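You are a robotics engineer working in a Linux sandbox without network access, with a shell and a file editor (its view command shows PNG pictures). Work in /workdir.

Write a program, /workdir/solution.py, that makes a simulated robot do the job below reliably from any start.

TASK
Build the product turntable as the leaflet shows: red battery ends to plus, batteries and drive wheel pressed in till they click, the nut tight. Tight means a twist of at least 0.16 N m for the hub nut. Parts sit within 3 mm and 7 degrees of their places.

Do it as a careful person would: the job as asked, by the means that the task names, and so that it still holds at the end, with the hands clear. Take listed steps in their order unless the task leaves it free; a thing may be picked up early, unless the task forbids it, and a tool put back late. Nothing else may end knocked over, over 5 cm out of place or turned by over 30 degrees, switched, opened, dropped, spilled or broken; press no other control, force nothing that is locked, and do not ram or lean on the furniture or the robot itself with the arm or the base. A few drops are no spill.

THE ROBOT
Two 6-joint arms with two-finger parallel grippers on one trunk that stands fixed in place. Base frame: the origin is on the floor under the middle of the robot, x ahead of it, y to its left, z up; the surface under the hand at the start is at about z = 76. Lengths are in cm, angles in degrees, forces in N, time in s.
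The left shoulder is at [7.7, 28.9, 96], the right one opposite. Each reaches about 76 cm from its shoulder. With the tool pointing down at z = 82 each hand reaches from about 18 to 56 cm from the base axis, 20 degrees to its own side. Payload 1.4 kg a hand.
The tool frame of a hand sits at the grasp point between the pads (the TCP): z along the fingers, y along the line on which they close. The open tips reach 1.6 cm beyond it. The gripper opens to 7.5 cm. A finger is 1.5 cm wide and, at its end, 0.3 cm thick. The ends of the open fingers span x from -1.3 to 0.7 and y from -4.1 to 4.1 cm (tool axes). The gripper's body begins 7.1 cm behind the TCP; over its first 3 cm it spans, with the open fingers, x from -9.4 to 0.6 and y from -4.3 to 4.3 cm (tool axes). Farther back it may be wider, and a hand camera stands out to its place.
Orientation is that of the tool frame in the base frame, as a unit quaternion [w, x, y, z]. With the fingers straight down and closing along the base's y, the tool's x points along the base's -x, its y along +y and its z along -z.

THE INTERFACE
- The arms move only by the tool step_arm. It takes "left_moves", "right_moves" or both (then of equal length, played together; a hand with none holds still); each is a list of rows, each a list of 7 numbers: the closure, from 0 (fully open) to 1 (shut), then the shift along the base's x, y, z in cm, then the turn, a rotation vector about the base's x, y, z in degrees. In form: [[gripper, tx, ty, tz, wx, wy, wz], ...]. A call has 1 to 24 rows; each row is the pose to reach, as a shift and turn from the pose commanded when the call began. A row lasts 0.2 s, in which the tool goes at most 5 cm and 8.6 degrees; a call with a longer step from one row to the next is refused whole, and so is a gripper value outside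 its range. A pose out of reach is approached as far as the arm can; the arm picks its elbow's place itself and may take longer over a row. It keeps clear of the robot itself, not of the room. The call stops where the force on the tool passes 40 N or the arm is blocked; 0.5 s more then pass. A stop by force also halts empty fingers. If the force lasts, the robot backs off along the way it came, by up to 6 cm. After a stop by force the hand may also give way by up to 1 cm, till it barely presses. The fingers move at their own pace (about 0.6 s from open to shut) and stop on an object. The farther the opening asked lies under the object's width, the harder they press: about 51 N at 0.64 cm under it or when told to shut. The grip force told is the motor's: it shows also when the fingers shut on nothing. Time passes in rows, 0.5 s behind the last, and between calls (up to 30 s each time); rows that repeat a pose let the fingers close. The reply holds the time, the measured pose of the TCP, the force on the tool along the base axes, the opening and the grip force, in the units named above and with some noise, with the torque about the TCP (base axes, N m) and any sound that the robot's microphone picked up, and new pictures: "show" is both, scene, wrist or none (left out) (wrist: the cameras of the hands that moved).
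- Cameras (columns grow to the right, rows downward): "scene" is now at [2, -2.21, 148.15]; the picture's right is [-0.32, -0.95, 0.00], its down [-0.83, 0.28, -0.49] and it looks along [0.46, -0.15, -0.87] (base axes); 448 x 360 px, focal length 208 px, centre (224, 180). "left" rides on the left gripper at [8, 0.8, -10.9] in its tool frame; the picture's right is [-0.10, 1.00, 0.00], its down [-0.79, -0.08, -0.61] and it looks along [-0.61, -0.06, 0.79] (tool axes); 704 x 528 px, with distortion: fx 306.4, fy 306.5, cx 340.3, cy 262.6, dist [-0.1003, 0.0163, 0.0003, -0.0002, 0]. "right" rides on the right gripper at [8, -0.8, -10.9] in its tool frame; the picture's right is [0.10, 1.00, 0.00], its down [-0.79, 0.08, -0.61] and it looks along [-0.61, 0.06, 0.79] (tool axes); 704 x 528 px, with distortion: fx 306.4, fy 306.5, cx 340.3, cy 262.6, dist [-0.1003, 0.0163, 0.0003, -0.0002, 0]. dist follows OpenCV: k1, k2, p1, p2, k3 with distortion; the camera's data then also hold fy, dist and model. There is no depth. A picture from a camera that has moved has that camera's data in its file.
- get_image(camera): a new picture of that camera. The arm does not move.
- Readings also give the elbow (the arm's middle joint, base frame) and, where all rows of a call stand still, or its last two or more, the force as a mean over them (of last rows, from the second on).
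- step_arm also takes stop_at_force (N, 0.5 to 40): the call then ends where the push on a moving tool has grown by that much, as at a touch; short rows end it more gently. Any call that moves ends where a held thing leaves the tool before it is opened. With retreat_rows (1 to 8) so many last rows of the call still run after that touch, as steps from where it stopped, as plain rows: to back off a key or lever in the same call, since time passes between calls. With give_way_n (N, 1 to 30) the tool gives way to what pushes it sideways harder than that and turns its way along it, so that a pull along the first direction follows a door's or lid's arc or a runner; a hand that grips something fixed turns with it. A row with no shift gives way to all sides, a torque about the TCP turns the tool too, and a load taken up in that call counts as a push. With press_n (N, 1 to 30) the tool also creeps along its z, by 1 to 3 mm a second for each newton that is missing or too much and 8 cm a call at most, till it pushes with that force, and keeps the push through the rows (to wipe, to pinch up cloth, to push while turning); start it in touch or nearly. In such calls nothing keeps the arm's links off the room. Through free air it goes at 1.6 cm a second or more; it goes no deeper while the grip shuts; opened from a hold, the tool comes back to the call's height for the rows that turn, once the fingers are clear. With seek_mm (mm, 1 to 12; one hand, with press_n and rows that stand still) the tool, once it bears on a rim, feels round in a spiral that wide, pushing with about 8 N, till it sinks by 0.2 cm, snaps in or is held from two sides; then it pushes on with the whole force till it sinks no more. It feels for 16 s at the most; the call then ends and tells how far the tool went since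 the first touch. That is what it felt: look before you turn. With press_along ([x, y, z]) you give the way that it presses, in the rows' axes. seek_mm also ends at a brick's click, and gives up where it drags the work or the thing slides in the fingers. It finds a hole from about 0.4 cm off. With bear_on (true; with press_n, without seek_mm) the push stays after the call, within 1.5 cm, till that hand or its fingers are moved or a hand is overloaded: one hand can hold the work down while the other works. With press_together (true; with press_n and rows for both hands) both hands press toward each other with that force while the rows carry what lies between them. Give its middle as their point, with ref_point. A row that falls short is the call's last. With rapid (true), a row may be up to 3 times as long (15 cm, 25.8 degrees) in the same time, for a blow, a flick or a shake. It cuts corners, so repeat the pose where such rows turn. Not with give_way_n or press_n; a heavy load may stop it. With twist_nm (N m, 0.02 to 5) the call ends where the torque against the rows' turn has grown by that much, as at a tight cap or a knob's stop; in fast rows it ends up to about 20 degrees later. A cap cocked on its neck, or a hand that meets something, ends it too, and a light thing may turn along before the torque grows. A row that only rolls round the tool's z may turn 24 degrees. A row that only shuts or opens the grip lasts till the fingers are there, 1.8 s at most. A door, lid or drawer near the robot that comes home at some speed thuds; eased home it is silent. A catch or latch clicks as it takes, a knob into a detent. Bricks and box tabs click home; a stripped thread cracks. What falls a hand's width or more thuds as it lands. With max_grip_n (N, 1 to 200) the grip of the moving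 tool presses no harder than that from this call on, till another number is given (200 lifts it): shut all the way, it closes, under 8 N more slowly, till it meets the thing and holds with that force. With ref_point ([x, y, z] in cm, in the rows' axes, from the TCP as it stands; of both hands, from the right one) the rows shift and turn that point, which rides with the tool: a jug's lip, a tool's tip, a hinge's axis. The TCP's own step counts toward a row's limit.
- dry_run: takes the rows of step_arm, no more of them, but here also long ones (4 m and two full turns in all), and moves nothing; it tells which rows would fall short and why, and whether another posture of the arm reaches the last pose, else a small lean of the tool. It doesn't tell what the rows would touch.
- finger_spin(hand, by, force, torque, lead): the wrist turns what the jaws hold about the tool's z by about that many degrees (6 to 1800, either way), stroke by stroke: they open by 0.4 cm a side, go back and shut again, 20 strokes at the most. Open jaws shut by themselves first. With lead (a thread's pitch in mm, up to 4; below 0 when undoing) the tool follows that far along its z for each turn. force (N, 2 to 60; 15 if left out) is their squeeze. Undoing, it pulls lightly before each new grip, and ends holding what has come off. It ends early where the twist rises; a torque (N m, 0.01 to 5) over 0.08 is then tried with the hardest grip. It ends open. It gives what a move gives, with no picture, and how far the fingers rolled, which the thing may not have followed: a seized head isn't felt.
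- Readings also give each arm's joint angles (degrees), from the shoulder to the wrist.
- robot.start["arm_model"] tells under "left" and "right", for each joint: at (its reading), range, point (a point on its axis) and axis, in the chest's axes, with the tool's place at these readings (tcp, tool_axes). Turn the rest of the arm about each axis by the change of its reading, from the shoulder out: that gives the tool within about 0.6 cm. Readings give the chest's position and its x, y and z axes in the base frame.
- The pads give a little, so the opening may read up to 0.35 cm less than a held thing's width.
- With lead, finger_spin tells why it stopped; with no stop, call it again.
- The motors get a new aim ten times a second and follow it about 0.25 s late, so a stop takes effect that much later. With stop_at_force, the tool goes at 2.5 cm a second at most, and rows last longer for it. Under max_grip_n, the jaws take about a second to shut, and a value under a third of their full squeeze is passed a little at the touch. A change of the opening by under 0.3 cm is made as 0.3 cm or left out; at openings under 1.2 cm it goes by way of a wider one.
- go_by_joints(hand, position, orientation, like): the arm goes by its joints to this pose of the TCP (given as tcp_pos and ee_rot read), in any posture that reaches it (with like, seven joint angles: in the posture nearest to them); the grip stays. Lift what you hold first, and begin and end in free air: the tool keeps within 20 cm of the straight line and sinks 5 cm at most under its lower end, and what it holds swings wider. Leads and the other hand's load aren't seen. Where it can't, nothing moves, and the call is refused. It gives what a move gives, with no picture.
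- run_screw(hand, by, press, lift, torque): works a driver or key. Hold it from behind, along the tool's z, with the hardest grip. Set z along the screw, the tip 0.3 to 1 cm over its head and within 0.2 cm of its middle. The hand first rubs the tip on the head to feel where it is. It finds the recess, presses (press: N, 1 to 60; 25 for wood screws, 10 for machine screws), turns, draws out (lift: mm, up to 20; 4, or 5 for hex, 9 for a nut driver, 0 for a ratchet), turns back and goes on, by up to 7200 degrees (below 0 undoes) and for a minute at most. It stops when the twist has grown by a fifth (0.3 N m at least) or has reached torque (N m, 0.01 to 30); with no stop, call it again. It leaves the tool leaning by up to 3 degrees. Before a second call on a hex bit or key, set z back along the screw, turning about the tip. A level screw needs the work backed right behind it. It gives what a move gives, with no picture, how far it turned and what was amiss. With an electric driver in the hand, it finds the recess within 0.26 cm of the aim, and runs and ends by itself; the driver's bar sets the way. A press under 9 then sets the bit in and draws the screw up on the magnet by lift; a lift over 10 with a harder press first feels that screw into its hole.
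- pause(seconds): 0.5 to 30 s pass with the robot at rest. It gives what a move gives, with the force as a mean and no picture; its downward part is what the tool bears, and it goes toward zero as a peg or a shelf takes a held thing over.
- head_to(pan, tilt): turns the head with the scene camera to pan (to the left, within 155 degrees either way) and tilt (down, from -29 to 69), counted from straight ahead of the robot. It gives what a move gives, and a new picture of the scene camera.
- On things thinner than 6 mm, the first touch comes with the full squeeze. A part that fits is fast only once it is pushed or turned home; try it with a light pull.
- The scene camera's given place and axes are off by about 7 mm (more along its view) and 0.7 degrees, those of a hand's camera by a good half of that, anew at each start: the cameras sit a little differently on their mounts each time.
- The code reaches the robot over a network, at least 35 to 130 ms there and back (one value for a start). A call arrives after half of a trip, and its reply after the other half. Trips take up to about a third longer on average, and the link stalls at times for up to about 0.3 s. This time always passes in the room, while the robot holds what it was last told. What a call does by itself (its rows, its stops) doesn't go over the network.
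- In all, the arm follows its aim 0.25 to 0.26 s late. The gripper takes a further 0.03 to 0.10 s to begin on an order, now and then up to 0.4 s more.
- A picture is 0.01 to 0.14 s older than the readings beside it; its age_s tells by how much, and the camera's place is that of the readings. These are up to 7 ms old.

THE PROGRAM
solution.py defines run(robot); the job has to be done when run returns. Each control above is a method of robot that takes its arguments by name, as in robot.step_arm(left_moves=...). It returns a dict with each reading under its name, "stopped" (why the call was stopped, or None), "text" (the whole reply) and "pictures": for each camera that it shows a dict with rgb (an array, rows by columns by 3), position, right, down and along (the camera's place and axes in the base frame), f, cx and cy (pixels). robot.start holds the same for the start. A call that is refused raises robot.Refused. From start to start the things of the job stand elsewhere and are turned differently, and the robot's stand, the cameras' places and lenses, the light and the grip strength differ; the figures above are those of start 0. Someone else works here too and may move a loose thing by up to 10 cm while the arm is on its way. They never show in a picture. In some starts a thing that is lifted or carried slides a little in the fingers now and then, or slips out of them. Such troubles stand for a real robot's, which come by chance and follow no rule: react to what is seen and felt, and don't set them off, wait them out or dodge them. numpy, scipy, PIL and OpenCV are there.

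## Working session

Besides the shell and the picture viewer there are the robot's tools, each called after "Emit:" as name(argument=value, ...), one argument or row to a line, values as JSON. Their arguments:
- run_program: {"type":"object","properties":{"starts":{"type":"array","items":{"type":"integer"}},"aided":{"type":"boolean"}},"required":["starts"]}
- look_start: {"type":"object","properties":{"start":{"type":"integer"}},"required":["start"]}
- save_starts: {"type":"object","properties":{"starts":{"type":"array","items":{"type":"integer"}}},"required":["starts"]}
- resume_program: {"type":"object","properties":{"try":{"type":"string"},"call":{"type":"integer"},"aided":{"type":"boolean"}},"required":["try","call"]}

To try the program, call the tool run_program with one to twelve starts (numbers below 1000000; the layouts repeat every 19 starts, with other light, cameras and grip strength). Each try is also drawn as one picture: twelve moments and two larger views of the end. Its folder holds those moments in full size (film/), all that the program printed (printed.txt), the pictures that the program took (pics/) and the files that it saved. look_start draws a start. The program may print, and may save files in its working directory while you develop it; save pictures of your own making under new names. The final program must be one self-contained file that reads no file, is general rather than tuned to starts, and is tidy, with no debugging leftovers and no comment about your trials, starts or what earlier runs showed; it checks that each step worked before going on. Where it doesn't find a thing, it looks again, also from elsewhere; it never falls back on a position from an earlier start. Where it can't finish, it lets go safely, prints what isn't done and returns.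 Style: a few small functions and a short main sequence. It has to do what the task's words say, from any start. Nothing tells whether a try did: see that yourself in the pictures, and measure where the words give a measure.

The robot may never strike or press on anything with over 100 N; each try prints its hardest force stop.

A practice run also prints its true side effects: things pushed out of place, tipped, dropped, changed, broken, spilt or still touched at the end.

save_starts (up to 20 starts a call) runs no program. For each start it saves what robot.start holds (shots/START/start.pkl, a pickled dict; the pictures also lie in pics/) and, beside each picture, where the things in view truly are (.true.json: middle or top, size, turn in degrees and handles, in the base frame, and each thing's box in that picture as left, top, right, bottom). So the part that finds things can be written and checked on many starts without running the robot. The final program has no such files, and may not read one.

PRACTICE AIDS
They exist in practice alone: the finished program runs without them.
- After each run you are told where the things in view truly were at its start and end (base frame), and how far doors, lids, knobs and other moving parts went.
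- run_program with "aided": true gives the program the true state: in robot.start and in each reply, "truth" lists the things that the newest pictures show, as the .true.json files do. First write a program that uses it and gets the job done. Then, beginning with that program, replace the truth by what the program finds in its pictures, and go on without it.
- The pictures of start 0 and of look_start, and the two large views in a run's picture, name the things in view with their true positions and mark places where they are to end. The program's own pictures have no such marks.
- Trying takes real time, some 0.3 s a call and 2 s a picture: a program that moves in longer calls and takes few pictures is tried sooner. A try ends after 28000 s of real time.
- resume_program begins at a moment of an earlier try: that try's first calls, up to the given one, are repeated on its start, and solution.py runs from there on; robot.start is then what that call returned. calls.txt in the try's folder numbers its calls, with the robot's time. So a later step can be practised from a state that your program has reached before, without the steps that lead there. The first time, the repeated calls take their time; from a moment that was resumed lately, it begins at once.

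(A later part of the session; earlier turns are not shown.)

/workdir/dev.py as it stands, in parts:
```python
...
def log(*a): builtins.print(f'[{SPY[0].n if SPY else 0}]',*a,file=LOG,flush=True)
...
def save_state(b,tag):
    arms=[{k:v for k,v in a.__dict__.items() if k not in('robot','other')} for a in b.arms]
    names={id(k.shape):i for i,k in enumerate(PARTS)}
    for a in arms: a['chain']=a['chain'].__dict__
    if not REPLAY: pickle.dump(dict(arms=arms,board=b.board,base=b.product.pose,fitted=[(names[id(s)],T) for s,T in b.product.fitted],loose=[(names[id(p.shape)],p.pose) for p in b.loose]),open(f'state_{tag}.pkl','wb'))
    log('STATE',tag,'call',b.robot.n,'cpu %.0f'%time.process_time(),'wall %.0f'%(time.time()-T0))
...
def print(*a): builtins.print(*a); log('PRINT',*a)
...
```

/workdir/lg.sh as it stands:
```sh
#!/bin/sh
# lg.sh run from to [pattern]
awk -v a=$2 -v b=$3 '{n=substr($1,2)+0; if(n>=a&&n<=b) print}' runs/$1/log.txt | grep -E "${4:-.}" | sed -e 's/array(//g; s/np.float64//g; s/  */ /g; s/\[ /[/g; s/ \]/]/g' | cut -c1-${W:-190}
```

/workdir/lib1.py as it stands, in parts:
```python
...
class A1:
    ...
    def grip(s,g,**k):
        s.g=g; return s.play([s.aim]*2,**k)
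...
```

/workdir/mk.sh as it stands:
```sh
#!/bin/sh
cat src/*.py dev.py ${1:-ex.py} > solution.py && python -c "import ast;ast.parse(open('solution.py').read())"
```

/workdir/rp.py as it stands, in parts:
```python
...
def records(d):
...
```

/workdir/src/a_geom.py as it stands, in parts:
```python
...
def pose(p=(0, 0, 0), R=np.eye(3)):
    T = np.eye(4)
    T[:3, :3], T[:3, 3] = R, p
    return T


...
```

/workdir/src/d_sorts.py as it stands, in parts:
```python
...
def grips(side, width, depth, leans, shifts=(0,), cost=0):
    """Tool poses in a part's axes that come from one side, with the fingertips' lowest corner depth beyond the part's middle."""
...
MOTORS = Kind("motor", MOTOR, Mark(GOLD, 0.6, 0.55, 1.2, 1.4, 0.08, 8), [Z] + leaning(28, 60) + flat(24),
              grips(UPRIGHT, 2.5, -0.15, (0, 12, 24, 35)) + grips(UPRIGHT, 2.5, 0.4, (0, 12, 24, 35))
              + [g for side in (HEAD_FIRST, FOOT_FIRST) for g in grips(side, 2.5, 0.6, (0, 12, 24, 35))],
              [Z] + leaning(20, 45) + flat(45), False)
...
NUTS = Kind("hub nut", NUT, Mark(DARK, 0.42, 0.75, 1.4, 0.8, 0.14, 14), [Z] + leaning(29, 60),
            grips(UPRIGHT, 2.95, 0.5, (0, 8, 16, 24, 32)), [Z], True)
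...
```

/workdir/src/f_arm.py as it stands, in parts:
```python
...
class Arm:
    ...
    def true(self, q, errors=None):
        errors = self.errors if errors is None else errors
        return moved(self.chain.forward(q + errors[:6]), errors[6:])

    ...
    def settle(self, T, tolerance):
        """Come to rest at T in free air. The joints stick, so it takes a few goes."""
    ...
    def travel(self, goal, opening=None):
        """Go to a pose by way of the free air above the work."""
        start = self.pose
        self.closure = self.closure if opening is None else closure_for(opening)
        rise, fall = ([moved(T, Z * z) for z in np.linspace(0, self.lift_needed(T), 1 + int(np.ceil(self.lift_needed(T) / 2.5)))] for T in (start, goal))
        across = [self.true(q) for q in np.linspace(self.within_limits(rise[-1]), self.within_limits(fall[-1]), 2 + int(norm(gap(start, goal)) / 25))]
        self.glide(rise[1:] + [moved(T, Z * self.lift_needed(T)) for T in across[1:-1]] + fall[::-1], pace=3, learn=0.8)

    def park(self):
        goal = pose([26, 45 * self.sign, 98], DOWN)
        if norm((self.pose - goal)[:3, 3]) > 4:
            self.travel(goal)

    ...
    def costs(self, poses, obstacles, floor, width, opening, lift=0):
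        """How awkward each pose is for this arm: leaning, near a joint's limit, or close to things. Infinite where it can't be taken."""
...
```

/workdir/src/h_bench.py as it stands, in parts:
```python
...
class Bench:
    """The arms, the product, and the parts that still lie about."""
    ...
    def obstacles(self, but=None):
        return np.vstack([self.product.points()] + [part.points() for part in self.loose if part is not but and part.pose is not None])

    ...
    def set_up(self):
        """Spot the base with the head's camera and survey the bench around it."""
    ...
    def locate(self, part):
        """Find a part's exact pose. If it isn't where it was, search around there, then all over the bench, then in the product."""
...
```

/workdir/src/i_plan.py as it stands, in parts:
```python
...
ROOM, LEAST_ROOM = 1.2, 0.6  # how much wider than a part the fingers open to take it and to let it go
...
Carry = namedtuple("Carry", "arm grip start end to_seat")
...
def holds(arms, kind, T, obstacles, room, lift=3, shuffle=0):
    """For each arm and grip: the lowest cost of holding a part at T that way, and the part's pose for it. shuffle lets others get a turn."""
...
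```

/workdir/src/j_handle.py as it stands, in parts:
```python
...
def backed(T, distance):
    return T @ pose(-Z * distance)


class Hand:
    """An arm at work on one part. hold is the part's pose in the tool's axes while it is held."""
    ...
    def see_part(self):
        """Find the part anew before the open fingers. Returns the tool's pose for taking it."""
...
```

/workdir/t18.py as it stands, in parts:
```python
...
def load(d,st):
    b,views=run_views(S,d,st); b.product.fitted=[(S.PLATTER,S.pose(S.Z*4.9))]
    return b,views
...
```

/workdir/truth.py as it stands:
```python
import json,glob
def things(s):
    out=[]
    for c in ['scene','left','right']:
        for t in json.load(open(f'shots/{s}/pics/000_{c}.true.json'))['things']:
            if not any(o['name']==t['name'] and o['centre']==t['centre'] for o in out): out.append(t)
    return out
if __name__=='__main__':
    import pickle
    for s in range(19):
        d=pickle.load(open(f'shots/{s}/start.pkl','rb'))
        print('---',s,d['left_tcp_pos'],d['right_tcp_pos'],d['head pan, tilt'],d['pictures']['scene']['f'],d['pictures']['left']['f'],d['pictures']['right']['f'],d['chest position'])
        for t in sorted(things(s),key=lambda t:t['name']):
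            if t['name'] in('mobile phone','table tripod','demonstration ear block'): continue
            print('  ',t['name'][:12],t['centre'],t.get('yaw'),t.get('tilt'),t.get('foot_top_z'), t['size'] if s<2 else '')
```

View /workdir/v/a.png

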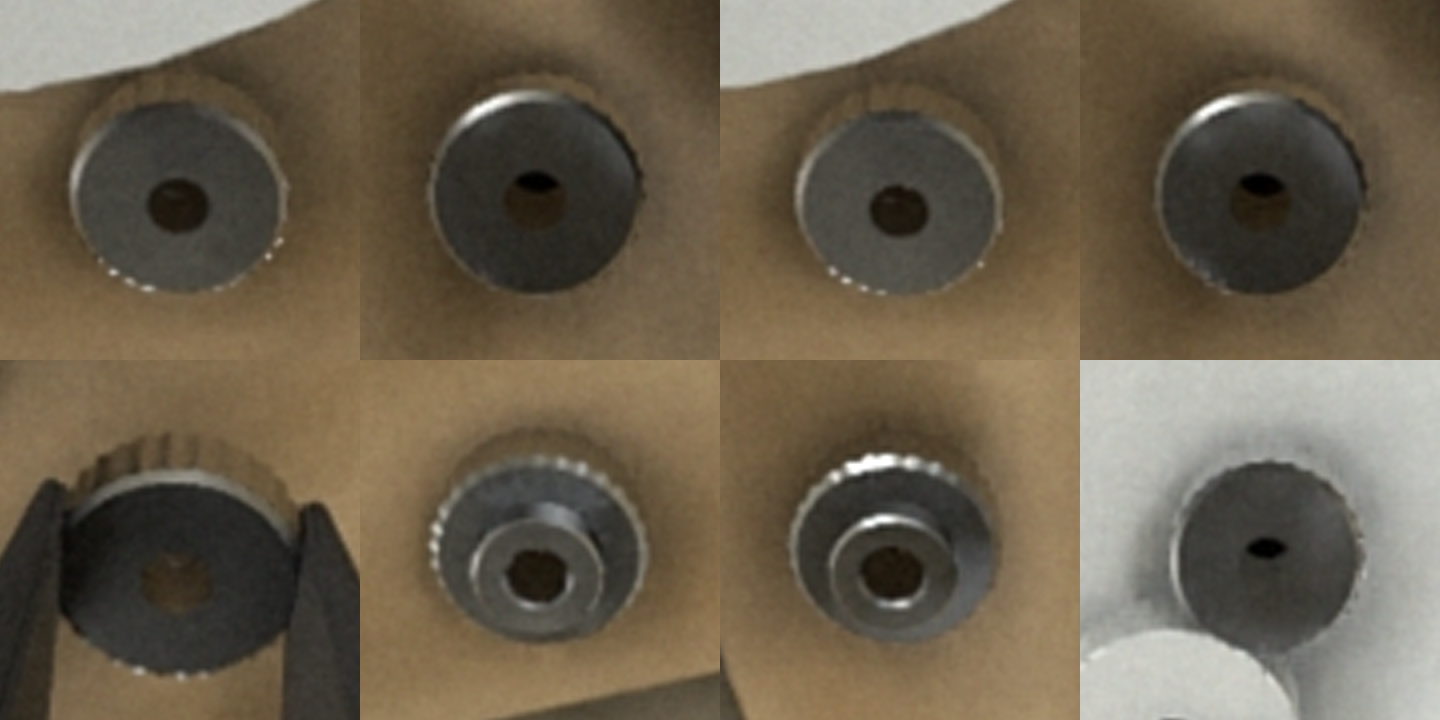

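```bash
cd /workdir && for s in 0 1; do W=170 ./lg.sh 029_start$s 0 530 'fused|at part|width' | sed -e 's/, [-0-9.]*, [0-9]*)\]//' | cut -c1-130; done; python - <<'E'
from rp import *
r=records('runs/029_start1')
seen={}
for k,a,o in r[:30]:
    for t in o.get('truth') or []: seen[t['name']]=t
for n,t in seen.items(): print(n,t['centre'],t.get('size'))
E
```

```text
[32] fused [56.29 -22.31 77.54] [-0.87 0.49 0.02] 0.94 [([55.4, -23.7, 77.5]
[39] at part [-0. 0.07 -0.03 0.05 -0.03 -0.21] [-4.6 -1.2 0.5]
[40] width 1.28 1.4
[65] fused [55.64 -12.31 77.61] [-0.14 0.99 -0.02] 0.83 [([55.0, -13.6, 77.5]
[77] at part [0.06 0.04 -0.14 -0.04 0.05 -0.01] [-2.3 -0.5 1.2]
[78] width 1.28 1.4
[108] fused [44.05 15.41 78.04] [-0.01 0. 1.] 0.66 [([44.8, 13.9, 78.4]
[119] at part [0.08 0.04 -0.05 -0.36 -0.11 0.03] [-2.7 -1.9 2.2]
[120] width 2.35 2.5
[143] fused [39.6 11.78 77.24] [-0.01 -0. 1.] 0.98 [([40.2, 10.5, 77.3]
[153] at part [-0.08 -0.01 0.07 0.07 0.03 -0.09] [-1.2 -2.2 3.8]
[154] width 2.52 2.7
[189] fused [29.34 9.62 77.78] [0.44 0.9 0.] 0.86 [([29.9, 8.8, 77.8]
[202] at part [0.06 0.05 0.03 0.03 -0.05 -0.1] [-2.9 -4.8 0.1]
[203] width 1.7 1.8
[226] fused [36.26 1.47 78.37] [0.16 0.99 0.01] 0.98 [([36.4, 0.4, 78.4]
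[232] at part [0.11 0.03 -0.09 -0.03 -0.22 0.03] [-0.7 0. 1.1]
[233] width 1.7 1.8
[265] fused [42.88 3.16 78.39] [-0.62 0.77 0.14] 0.97 [([43.0, 1.8, 78.5]
[275] at part [0. -0.13 0.07 -0.01 -0.02 -0.12] [-6.7 -5.9 1.1]
[276] width 1.7 1.8
[298] fused [39.11 -40.75 78.17] [0. 0.01 1.] 0.88 [([37.9, -41.4, 78.2]
[305] at part [0.01 -0.01 0.11 0.22 -0. 0.11] [-1. 1.1 2.2]
[306] width 4.28 4.4
[372] fused [50.67 15.59 77.57] [-0.02 -0.03 1.] 0.76 [([51.3, 13.8, 77.5]
[384] at part [0.04 -0.24 -0.19 0.25 -0.11 0.15] [2.6 -0.6 -0.8]
[385] width 2.79 2.95
[32] fused [34.12 18.26 77.17] [-0.26 0.94 -0.22] 0.83 [([34.0, 18.8, 77.3]
[48] at part [-0.16 -0.16 -0.19 0.15 -0.36 -0.02] [0. 0.9 0.3]
[49] width 1.25 1.4
[78] fused [41.44 4.22 78.32] [0.31 -0.95 -0.03] 0.79 [([41.7, 5.0, 78.3]
[87] at part [0.04 0.04 -0.11 -0.13 0.02 0.12] [1. 0.5 2.9]
[88] width 1.29 1.4
[117] fused [47.69 14.18 78.05] [-0.01 -0. 1.] 0.73 [([47.7, 15.0, 78.4]
[130] fused [47.68 14.22 77.97] [-0.01 -0. 1.] 0.73 [([47.7, 15.0, 78.4]
[143] fused [47.65 14.17 78.03] [-0. 0. 1.] 0.71 [([47.7, 15.0, 78.4]
[153] at part [0.03 0.11 0.08 -0.09 0.02 -0.26] [1.9 -1.7 1.4]
[154] width 2.36 2.5
[188] fused [39.99 14.48 77.17] [0.01 -0. 1.] 0.96 [([39.9, 15.1, 77.3]
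[195] at part [-0.06 0.03 0.03 0.08 -0.01 0.09] [2. -0.4 0.4]
[196] width 2.58 2.7
[233] fused [36.58 5.42 78.2] [0.08 1. 0.01] 0.97 [([36.7, 6.1, 78.4]
[245] at part [0.01 -0.07 0.08 0.3 0.09 -0.1] [-4.4 -4.4 0.3]
[246] width 1.71 1.8
[273] fused [35.24 11.77 77.65] [-0.33 0.94 -0.02] 0.98 [([35.3, 12.4, 77.8]
[283] at part [0. 0.03 -0.11 0.05 -0.11 -0.01] [0.6 2.9 0.5]
[284] width 1.71 1.8
[312] fused [53.62 -16.02 77.51] [-0.01 -0.01 1.] 0.99 [([54.2, -14.7, 76.9]
[320] at part [-0.03 0.1 -0.04 0. -0.07 0.17] [1.8 2. 0.7]
[321] width 1.82 2.0
[342] fused [35.94 0.14 77.81] [0. 0.01 1.] 0.98 [([36.3, 0.8, 77.7]
[352] at part [0.1 0.03 0.04 0. -0.06 0.13] [-0.4 1.4 1.7]
[353] width 1.82 2.0
[373] fused [33.93 1.32 77.96] [-0.88 0.47 -0.11] 0.8 [([34.3, 2.0, 77.8]
[384] at part [0.14 -0. -0.06 0.02 -0.19 0.19] [-2.1 -2.8 0.8]
[385] width 1.71 1.8
[411] fused [33.02 -31.69 78.14] [0.01 0.01 1.] 0.55 [([34.3, -30.7, 78.2]
[420] at part [0.28 -0.03 0.05 -0.13 0.21 0.03] [-1.7 -0.5 0.6]
[421] width 4.33 4.4
[525] fused False False 0 []
turntable base [30.7, -9.4, 80.7] [17.0, 17.0, 7.9]
roller [36.7, 6.1, 78.4] [1.8, 2.0, 2.0]
motor [47.7, 15.0, 78.4] [2.5, 2.5, 3.3]
platter [34.3, -30.7, 78.2] [17.0, 17.0, 2.9]
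plinth [51.4, -21.6, 78.9] [5.4, 5.4, 4.3]
battery [41.7, 5.0, 78.3] [5.0, 1.4, 1.4]
drive wheel [39.9, 15.1, 77.3] [2.7, 2.7, 1.1]
hub nut [47.6, -2.0, 77.5] [3.0, 2.9, 1.5]
ribbed parts board [36.2, 7.1, 77.2] [7.0, 22.0, 0.8]
birch work board [37.2, -10.2, 76.4] [56.0, 29.0, 0.8]
demonstration ear block [51.5, 43.4, 78.1] [7.6, 11.2, 4.2]
table tripod [55.1, -62.8, 94.2] [16.5, 19.1, 36.7]
mobile phone [50.3, -70.5, 108.4] [13.8, 6.7, 0.8]
pocket camera [55.0, -65.1, 109.4] [2.5, 2.0, 8.0]
camera swivel arm [55.6, -63.5, 114.3] None
right mouse button [69.8, -45.4, 78.5] None
mouse wheel [70.5, -46.6, 78.4] None
camera cable [66.4, -58.1, 89.2] None
turntable leaflet [70.4, 4.5, 89.3] [42.0, 19.3, 26.5]
computer mouse [72.4, -45.1, 77.7] [9.6, 5.8, 3.4]
```

```bash
cd /workdir && W=170 ./lg.sh 029_start1 0 530 'hold|plan' | awk '{print}' | sed -e 's/take.*//' | cut -c1-100; cat runs/029_start1/printed.txt; ls runs/029_start1; python truth.py 2>&1 | head -5 | cut -c1-300
```

```text
[32] plan battery to 0 right grip 21 
[51] hold 0.71 [-0.02 0.04 -0.1 0.38 0.5 -0.] [0.54 0.04 1.76]
[53] hold 0.83 [-0.04 -0.01 -0.07 -0.06 0.19 -0.] [0.58 0.03 1.69]
[57] hold 0.79 [-0.03 -0.01 -0.06 0.03 0.14 -0.] [0.61 0.01 1.63]
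[62] hold 0.81 [-0. -0.01 -0.01 -0.09 0.01 -0.] [0.62 0.01 1.62]
[78] plan battery to 0 right grip 32 
[90] hold 0.71 [-0.07 0. -0.06 -0.04 -0.18 0.] [-0.38 0. 1.47]
[93] hold 0.65 [-0.03 0.01 -0.01 -0.25 -0.53 -0.] [-0.37 0.02 1.44]
[98] hold 0.63 [-0.04 0.01 -0.02 0.09 -0.12 -0.] [-0.35 0.03 1.4]
[100] hold 0.62 [-0. 0. -0. 0.08 0.06 -0.] [-0.35 0.03 1.4]
[117] plan motor to 0 left grip 4 
[130] plan motor to 0 left grip 4 
[143] plan motor to 0 left grip 2 
[156] hold 0.79 [0.05 0.03 -0.09 -0.14 -0.86 0.] [0.18 0.03 2.13]
[158] hold 0.81 [-0.06 -0. 0.06 0.05 0.07 0.] [0.22 0.03 2.06]
[162] hold 0.77 [-0.02 0. 0.02 0.12 -0.24 0.] [0.23 0.03 2.04]
[164] hold 0.75 [-0.01 0. 0.01 0.01 -0.04 0.] [0.24 0.03 2.03]
[188] plan drive wheel to 0 left grip 4 
[198] hold 0.74 [0. 0.02 0.05 -0.01 -0.08 0.] [0.06 0.02 1.47]
[200] hold 0.65 [-0.03 0.01 0.01 0.03 0.69 0.] [0.09 0.03 1.46]
[203] hold 0.71 [-0.07 0.01 0.08 0.02 0.19 0.] [0.16 0.04 1.38]
[205] hold 0.72 [-0.04 0.01 0.06 0.03 0.33 0.] [0.19 0.04 1.32]
[233] plan roller to 0 right grip 0 
[248] hold 0.55 [-0.06 -0.08 0. 0.01 0.02 0.] [0.04 0. 1.44]
[250] hold 0.56 [-0.04 -0.06 0. 0.01 0.02 -0.] [0.08 0. 1.38]
[254] hold 0.71 [-0.01 -0.03 -0. -0.02 -0.01 -0.] [0.09 0. 1.35]
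[257] hold 0.73 [-0.02 -0.02 -0. 0.01 0.03 0.] [0.11 -0. 1.33]
[273] plan roller to 0 right grip 0 
[286] hold 0.54 [-0.14 -0.03 0.01 0.02 0.01 0.] [0.14 0.01 1.68]
[288] hold 0.55 [-0.04 -0.06 0.01 -0.01 -0. 0.] [0.18 0.02 1.62]
[291] hold 0.75 [-0.03 -0.05 -0. 0.03 0.03 0.] [0.21 0.01 1.57]
[294] hold 0.76 [-0.02 -0.04 -0.01 0.04 0.04 0.] [0.23 0. 1.53]
[296] hold 0.77 [-0.01 -0.02 -0. 0.05 0.07 0.] [0.24 -0. 1.51]
[312] plan roller to 12 right grip 1 
[323] hold 0.46 [0. 0.01 -0.14 -0.02 20.04 -0.03] [0.36 0.01 1.81]
[342] plan roller to 12 right grip 7 
[355] hold 0.54 [-0.07 0.01 0.01 -0.02 -0.12 -0.] [-0.29 0.01 1.65]
[373] plan roller to 0 right grip 0 
[387] hold 0.6 [-0.01 0.02 0.01 0.02 0.07 0.] [-0.12 0.01 1.68]
[389] hold 0.51 [0. 0. 0.01 -0.04 -0.01 -0.] [-0.12 0.02 1.69]
[394] hold 0.71 [-0.02 -0.05 -0. -0.02 0. -0.] [-0.1 0.01 1.64]
[411] plan platter to 0 right grip 4 
[423] hold 0.79 [-0.08 0. -0. -0.22 -0.2 -0.] [-0.21 0. 2.05]
[425] hold 0.75 [-0.01 0.01 0.01 0.01 -0.09 0.] [-0.2 0.01 2.04]
[429] hold 0.76 [0. -0. 0. 0.03 0.04 -0.] [-0.2 0.01 2.04]
[473] hold 0.76 [-0.07 0. -0.48 0.13 -0.41 -0.01] [-0.14 0.01 2.53]
[477] hold 0.76 [0. 0. -0.1 0.07 0.03 -0.] [-0.14 0.01 2.62]
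Trying again: the motor isn't where it was.
Trying again: the motor isn't where it was.
Trying again: the right arm was stopped: stopped in row 10 (right hand): the held thing left the tool; the commanded pose is now the measured one.
Trying again: the right arm was stopped: stopped in row 6 (right hand): the held thing left the tool; the commanded pose is now the measured one.
Stopped: the hub nut isn't between the fingers. Not done: hub nut, plinth.
calls.pkl
calls.txt
film
film.png
log.txt
pics
printed.txt
solution.py
state_0.pkl
state_1.pkl
state_2.pkl
state_3.pkl
state_4.pkl
state_5.pkl
state_6.pkl
state_7.pkl
state_8.pkl
state_nut.pkl
--- 0 [31.39, 11.05, 99.03] [25.52, -47.3, 98.61] [-18.5, 60.8] 208.0 306.4 306.4 [0.01, 0.0, 95.99]
   battery [55.4, -23.7, 77.5] 148.0 0 [76.8, 78.2] [5.0, 1.4, 1.4]
   battery [55.0, -13.6, 77.5] 97.0 0 [76.8, 78.2] [5.0, 1.4, 1.4]
   birch work b [43.4, -14.0, 76.4] -91.0 0 [76.0, 76.8] [56.0, 29.0, 0.8]
   drive wheel [40.2, 10.5, 77.3] 69.0 0 [76.8, 77.9] [2.7, 2.7, 1.1]
```

```bash
cd /workdir && cat t23.py truth.py; python - <<'E'
import json,glob,numpy as np
for s in range(19):
    T={}
    for f in glob.glob(f'shots/{s}/pics/*.true.json'):
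        d=json.load(open(f)); d=d['things'] if isinstance(d,dict) and 'things' in d else d
        for t in d: T[(t['name'],tuple(t.get('centre') or t.get('top') or []))]=t
    row=[]
    for (n,c),t in sorted(T.items()):
        if n in('battery','plinth','hub nut','motor','drive wheel','roller','platter','turntable base') and c:
            dist=min(np.hypot(c[0]-6,c[1]-30),np.hypot(c[0]-6,c[1]+30))
            if dist>54 or n in('hub nut','turntable base'): row.append(f"{n[:9]}({c[0]:.0f},{c[1]:.0f},{c[2]:.1f}) d{dist:.0f} y{t['yaw']:.0f} t{t['tilt']}")
    print(s,'; '.join(row))
E
```

```text
# planner on all layouts with truth poses
from dv import *
from truth import things
import time
S=source(); Z=S.Z
class R: pass
def layout(s):
    r=R(); r.start=pickle.load(open(f'shots/{s}/start.pkl','rb')); b=S.Bench(r); T=things(s)
    B=[t for t in T if t['name']=='turntable base'][0]; b.product.pose=S.pose([*B['centre'][:2],76.8],S.rot(Z*B['yaw']))
    loose=[]
    for p in b.loose:
        c=[t for t in T if t['name']==p.kind.name and not t.get('used')]
        if not c: continue
        t=c[0]; t['used']=1; n=p.kind.name; tilt=t['tilt']; h=S.heading(t['yaw'])
        ax={'battery':h,'roller':Z if tilt==90 and t['centre'][2] in(77.7,76.9,77.0,78.4) else h,'motor':h if tilt==90 else Z}.get(n,Z)
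        p.pose=S.along(np.array(t['centre'])-(ax*.6 if n=='motor' else 0),ax); loose.append(p)
    b.loose=loose
    W=[t for t in T if t['name']=='birch work board'][0]; Rb=[t for t in T if t['name']=='ribbed parts board']
    g=np.stack(np.meshgrid(np.arange(-24,24,.8),np.arange(-24,24,.8)),-1).reshape(-1,2)+B['centre'][:2]; P=np.c_[g,np.full(len(g),76.8)]
    l=(P-W['centre'])@S.rot(Z*W['yaw']); room=np.minimum(28-abs(l[:,0]),14.5-abs(l[:,1]))
    for q in Rb:
        l=(P-q['centre'])@S.rot(Z*q['yaw']); room=np.minimum(room,np.maximum(abs(l[:,0])-q['size'][0]/2,abs(l[:,1])-q['size'][1]/2))
    room=np.minimum(room,S.cKDTree(b.obstacles()[:,:2]).query(g)[0]-.5)
    b.board=P[room>1.5],room[room>1.5]
    return b
if __name__=='__main__':
  S.log=lambda *a: msgs.append(a)
  for s in map(int,sys.argv[1:]):
    b=layout(s); out=[]; t0=time.time()
    for seat in S.SEATS:
        if not any(p.kind is seat.kind for p in b.loose): continue
        for k in range(4):
            part=S.easiest_part(b,seat.kind,0); msgs=[]
            try: c=S.plan(b,part,seat,0)
            except S.Trouble as e: out.append(seat.kind.name[:3]+':FAIL'); b.loose.remove(part); break
            m=msgs[-1]; w=m[7].split(); out.append(f"{seat.kind.name[:3]}{'' if c.to_seat else '>'}:{m[4][0]}{m[6]}({w[1]}+{w[3]})")
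            if c.to_seat: b.loose.remove(part); b.product.fitted.append((part.shape,S.inv(b.product.pose)@c.end)); break
            a=c.end[:3,2]; a=Z if a[2]>.7 else S.unit(a*[1,1,0]); part.pose=S.along([*c.end[:2,3],76.8+part.shape.resting_height(a)],a)
        if seat.kind is S.NUTS:
            arm,st=S.longest_stroke(b); out.append(f'turn:{arm.side[0]}{len(st)*10-10}@{S.angle(st[0][:3,2],-Z):.0f}')
    print(s,' '.join(out),'%.0fs'%(time.time()-t0),flush=True)
import json,glob
def things(s):
    out=[]
    for c in ['scene','left','right']:
        for t in json.load(open(f'shots/{s}/pics/000_{c}.true.json'))['things']:
            if not any(o['name']==t['name'] and o['centre']==t['centre'] for o in out): out.append(t)
    return out
if __name__=='__main__':
    import pickle
    for s in range(19):
        d=pickle.load(open(f'shots/{s}/start.pkl','rb'))
        print('---',s,d['left_tcp_pos'],d['right_tcp_pos'],d['head pan, tilt'],d['pictures']['scene']['f'],d['pictures']['left']['f'],d['pictures']['right']['f'],d['chest position'])
        for t in sorted(things(s),key=lambda t:t['name']):
            if t['name'] in('mobile phone','table tripod','demonstration ear block'): continue
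            print('  ',t['name'][:12],t['centre'],t.get('yaw'),t.get('tilt'),t.get('foot_top_z'), t['size'] if s<2 else '')
0 hub nut(51,14,77.5) d48 y-80 t0; plinth(54,-6,78.9) d54 y80 t0; turntable(42,-12,80.7) d40 y-91 t0
1 hub nut(48,-2,77.5) d50 y108 t0; turntable(31,-9,80.7) d32 y77 t0
2 battery(56,-1,77.5) d58 y-51 t0; hub nut(27,8,77.1) d30 y-14 t32; plinth(59,-18,78.6) d54 y13 t11; turntable(40,-4,80.7) d43 y-90 t0
3 battery(60,-6,77.5) d59 y150 t0; hub nut(58,11,77.5) d55 y1 t0; plinth(62,-27,78.9) d56 y143 t0; roller(59,-14,77.8) d55 y-65 t0; turntable(42,-16,80.7) d38 y-169 t0
4 hub nut(63,27,77.5) d57 y-121 t0; plinth(68,-2,78.7) d68 y-75 t13; turntable(51,2,80.7) d53 y-91 t0
5 hub nut(51,12,77.5) d49 y123 t0; turntable(36,-13,80.7) d35 y-90 t0
6 hub nut(58,25,77.5) d52 y-24 t0; motor(59,18,78.4) d54 y-172 t0; plinth(60,-14,78.9) d57 y132 t0; roller(60,12,77.8) d57 y-47 t0; turntable(45,-2,80.7) d49 y-85 t0
7 hub nut(24,-10,77.5) d27 y-16 t0; turntable(36,-12,80.7) d35 y-90 t0
8 battery(53,0,77.5) d56 y16 t0; battery(62,-6,77.4) d61 y-168 t17; hub nut(62,8,77.5) d60 y-37 t0; turntable(45,-7,80.7) d45 y-90 t0
9 hub nut(56,7,77.5) d55 y-120 t0; plinth(58,-6,78.9) d57 y-129 t0; turntable(36,-1,80.7) d42 y-174 t0
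10 battery(67,4,77.5) d66 y31 t0; hub nut(38,9,76.9) d38 y70 t10; plinth(67,-10,78.9) d64 y-8 t0; turntable(52,3,80.7) d53 y-86 t0
11 hub nut(53,18,76.9) d49 y71 t9; turntable(35,2,80.7) d40 y-91 t0
12 hub nut(22,19,76.7) d20 y60 t0; turntable(34,-9,80.7) d36 y-91 t0
13 battery(61,10,77.5) d58 y81 t0; battery(63,16,77.3) d59 y1 t15; hub nut(53,23,77.5) d48 y-102 t0; plinth(62,-1,78.9) d63 y-126 t0; turntable(46,-2,80.7) d49 y-90 t0
14 battery(55,3,77.5) d56 y-178 t0; hub nut(56,-6,77.5) d55 y-140 t0; plinth(58,-15,78.7) d54 y-43 t14; turntable(40,-10,80.7) d40 y-90 t0
15 hub nut(47,11,77.5) d45 y-77 t0; turntable(36,-12,80.7) d35 y-90 t0
16 hub nut(43,27,77.5) d37 y-174 t0; turntable(34,3,80.7) d39 y-91 t0
17 hub nut(38,0,77.5) d44 y112 t0; plinth(66,-12,78.9) d63 y-47 t0; turntable(50,-7,80.7) d50 y-90 t0
18 hub nut(57,15,77.1) d53 y105 t40; roller(59,2,77.0) d60 y91 t90; turntable(40,-12,80.7) d39 y-90 t0
```

```bash
cd /workdir && for d in runs/*; do echo -n "$(basename $d):$(ls $d/pics 2>/dev/null| wc -l) "; done; echo; df -h /workdir | tail -1; ls *.py | tr '\n' ' '
```

```text
002_start6:6 003_start6:30 004_start16:44 005_start16:60 006_start16:16 007_start16:22 008_start0:46 008_start1:52 008_start10:26 008_start12:54 008_start16:58 008_start3:42 009_start0:8 009_start4:20 010_start0:8 010_start4:20 011_start0:32 011_start10:20 011_start3:32 011_start4:32 012_start0:8 013_start0:54 014_start0:24 015_start0:32 016_start0:8 017_start0:198 018_start0:36 019_start0:16 020_start0:20 021_start0:14 022_start0:12 023_start0:8 024_start0:26 025_start0:2 026_start0:6 027_start0:6 028_start0:576 028_start1:30 029_start0:220 029_start1:278 
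/dev/vda        252G  2.5G   79G   4% /
an1.py an2.py an3.py an4.py ba0.py dev.py ds.py dv.py ev.py ex.py fitbase.py fitfinger.py lib0.py lib1.py mont.py rect.py rp.py solution.py sub.py t1.py t10.py t11.py t12.py t13.py t14.py t15.py t16.py t17.py t18.py t19.py t2.py t20.py t21.py t22.py t23.py t24.py t25.py t26.py t27.py t3.py t4.py t5.py t6.py t7.py t8.py t9.py truth.py 
```

```bash
cd /workdir && cat > ex.py <<'E'

def _run(robot):
    bench=Bench(robot); bench.set_up(); save_state(bench,0)
    for part in bench.loose:
        try:
            log('PART',part.kind.name)
            bench.locate(part)
            if part.kind in (NUTS,MOTORS):
                h=holds(bench.arms,part.kind,part.pose,bench.obstacles(part),ROOM); way=h.costs.argmin(); a,g=divmod(way,len(part.kind.grips))
                hand=Hand(bench,part,Carry(bench.arms[a],part.kind.grips[g],h.poses[way],None,False)); arm=hand.arm
                log('HOVER',part.kind.name,arm.side,g,round(h.costs.min(),1))
                arm.other.park(); arm.travel(backed(part.pose@hand.grip.T,hand.standoff+2),hand.grip.width+ROOM)
                arm.settle(backed(hand.see_part(),hand.standoff),0.3); hand.see_part()
        except Trouble as t: print('TROUBLE',t)
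    save_state(bench,1)
E
./mk.sh
```

```text
(no output)
```

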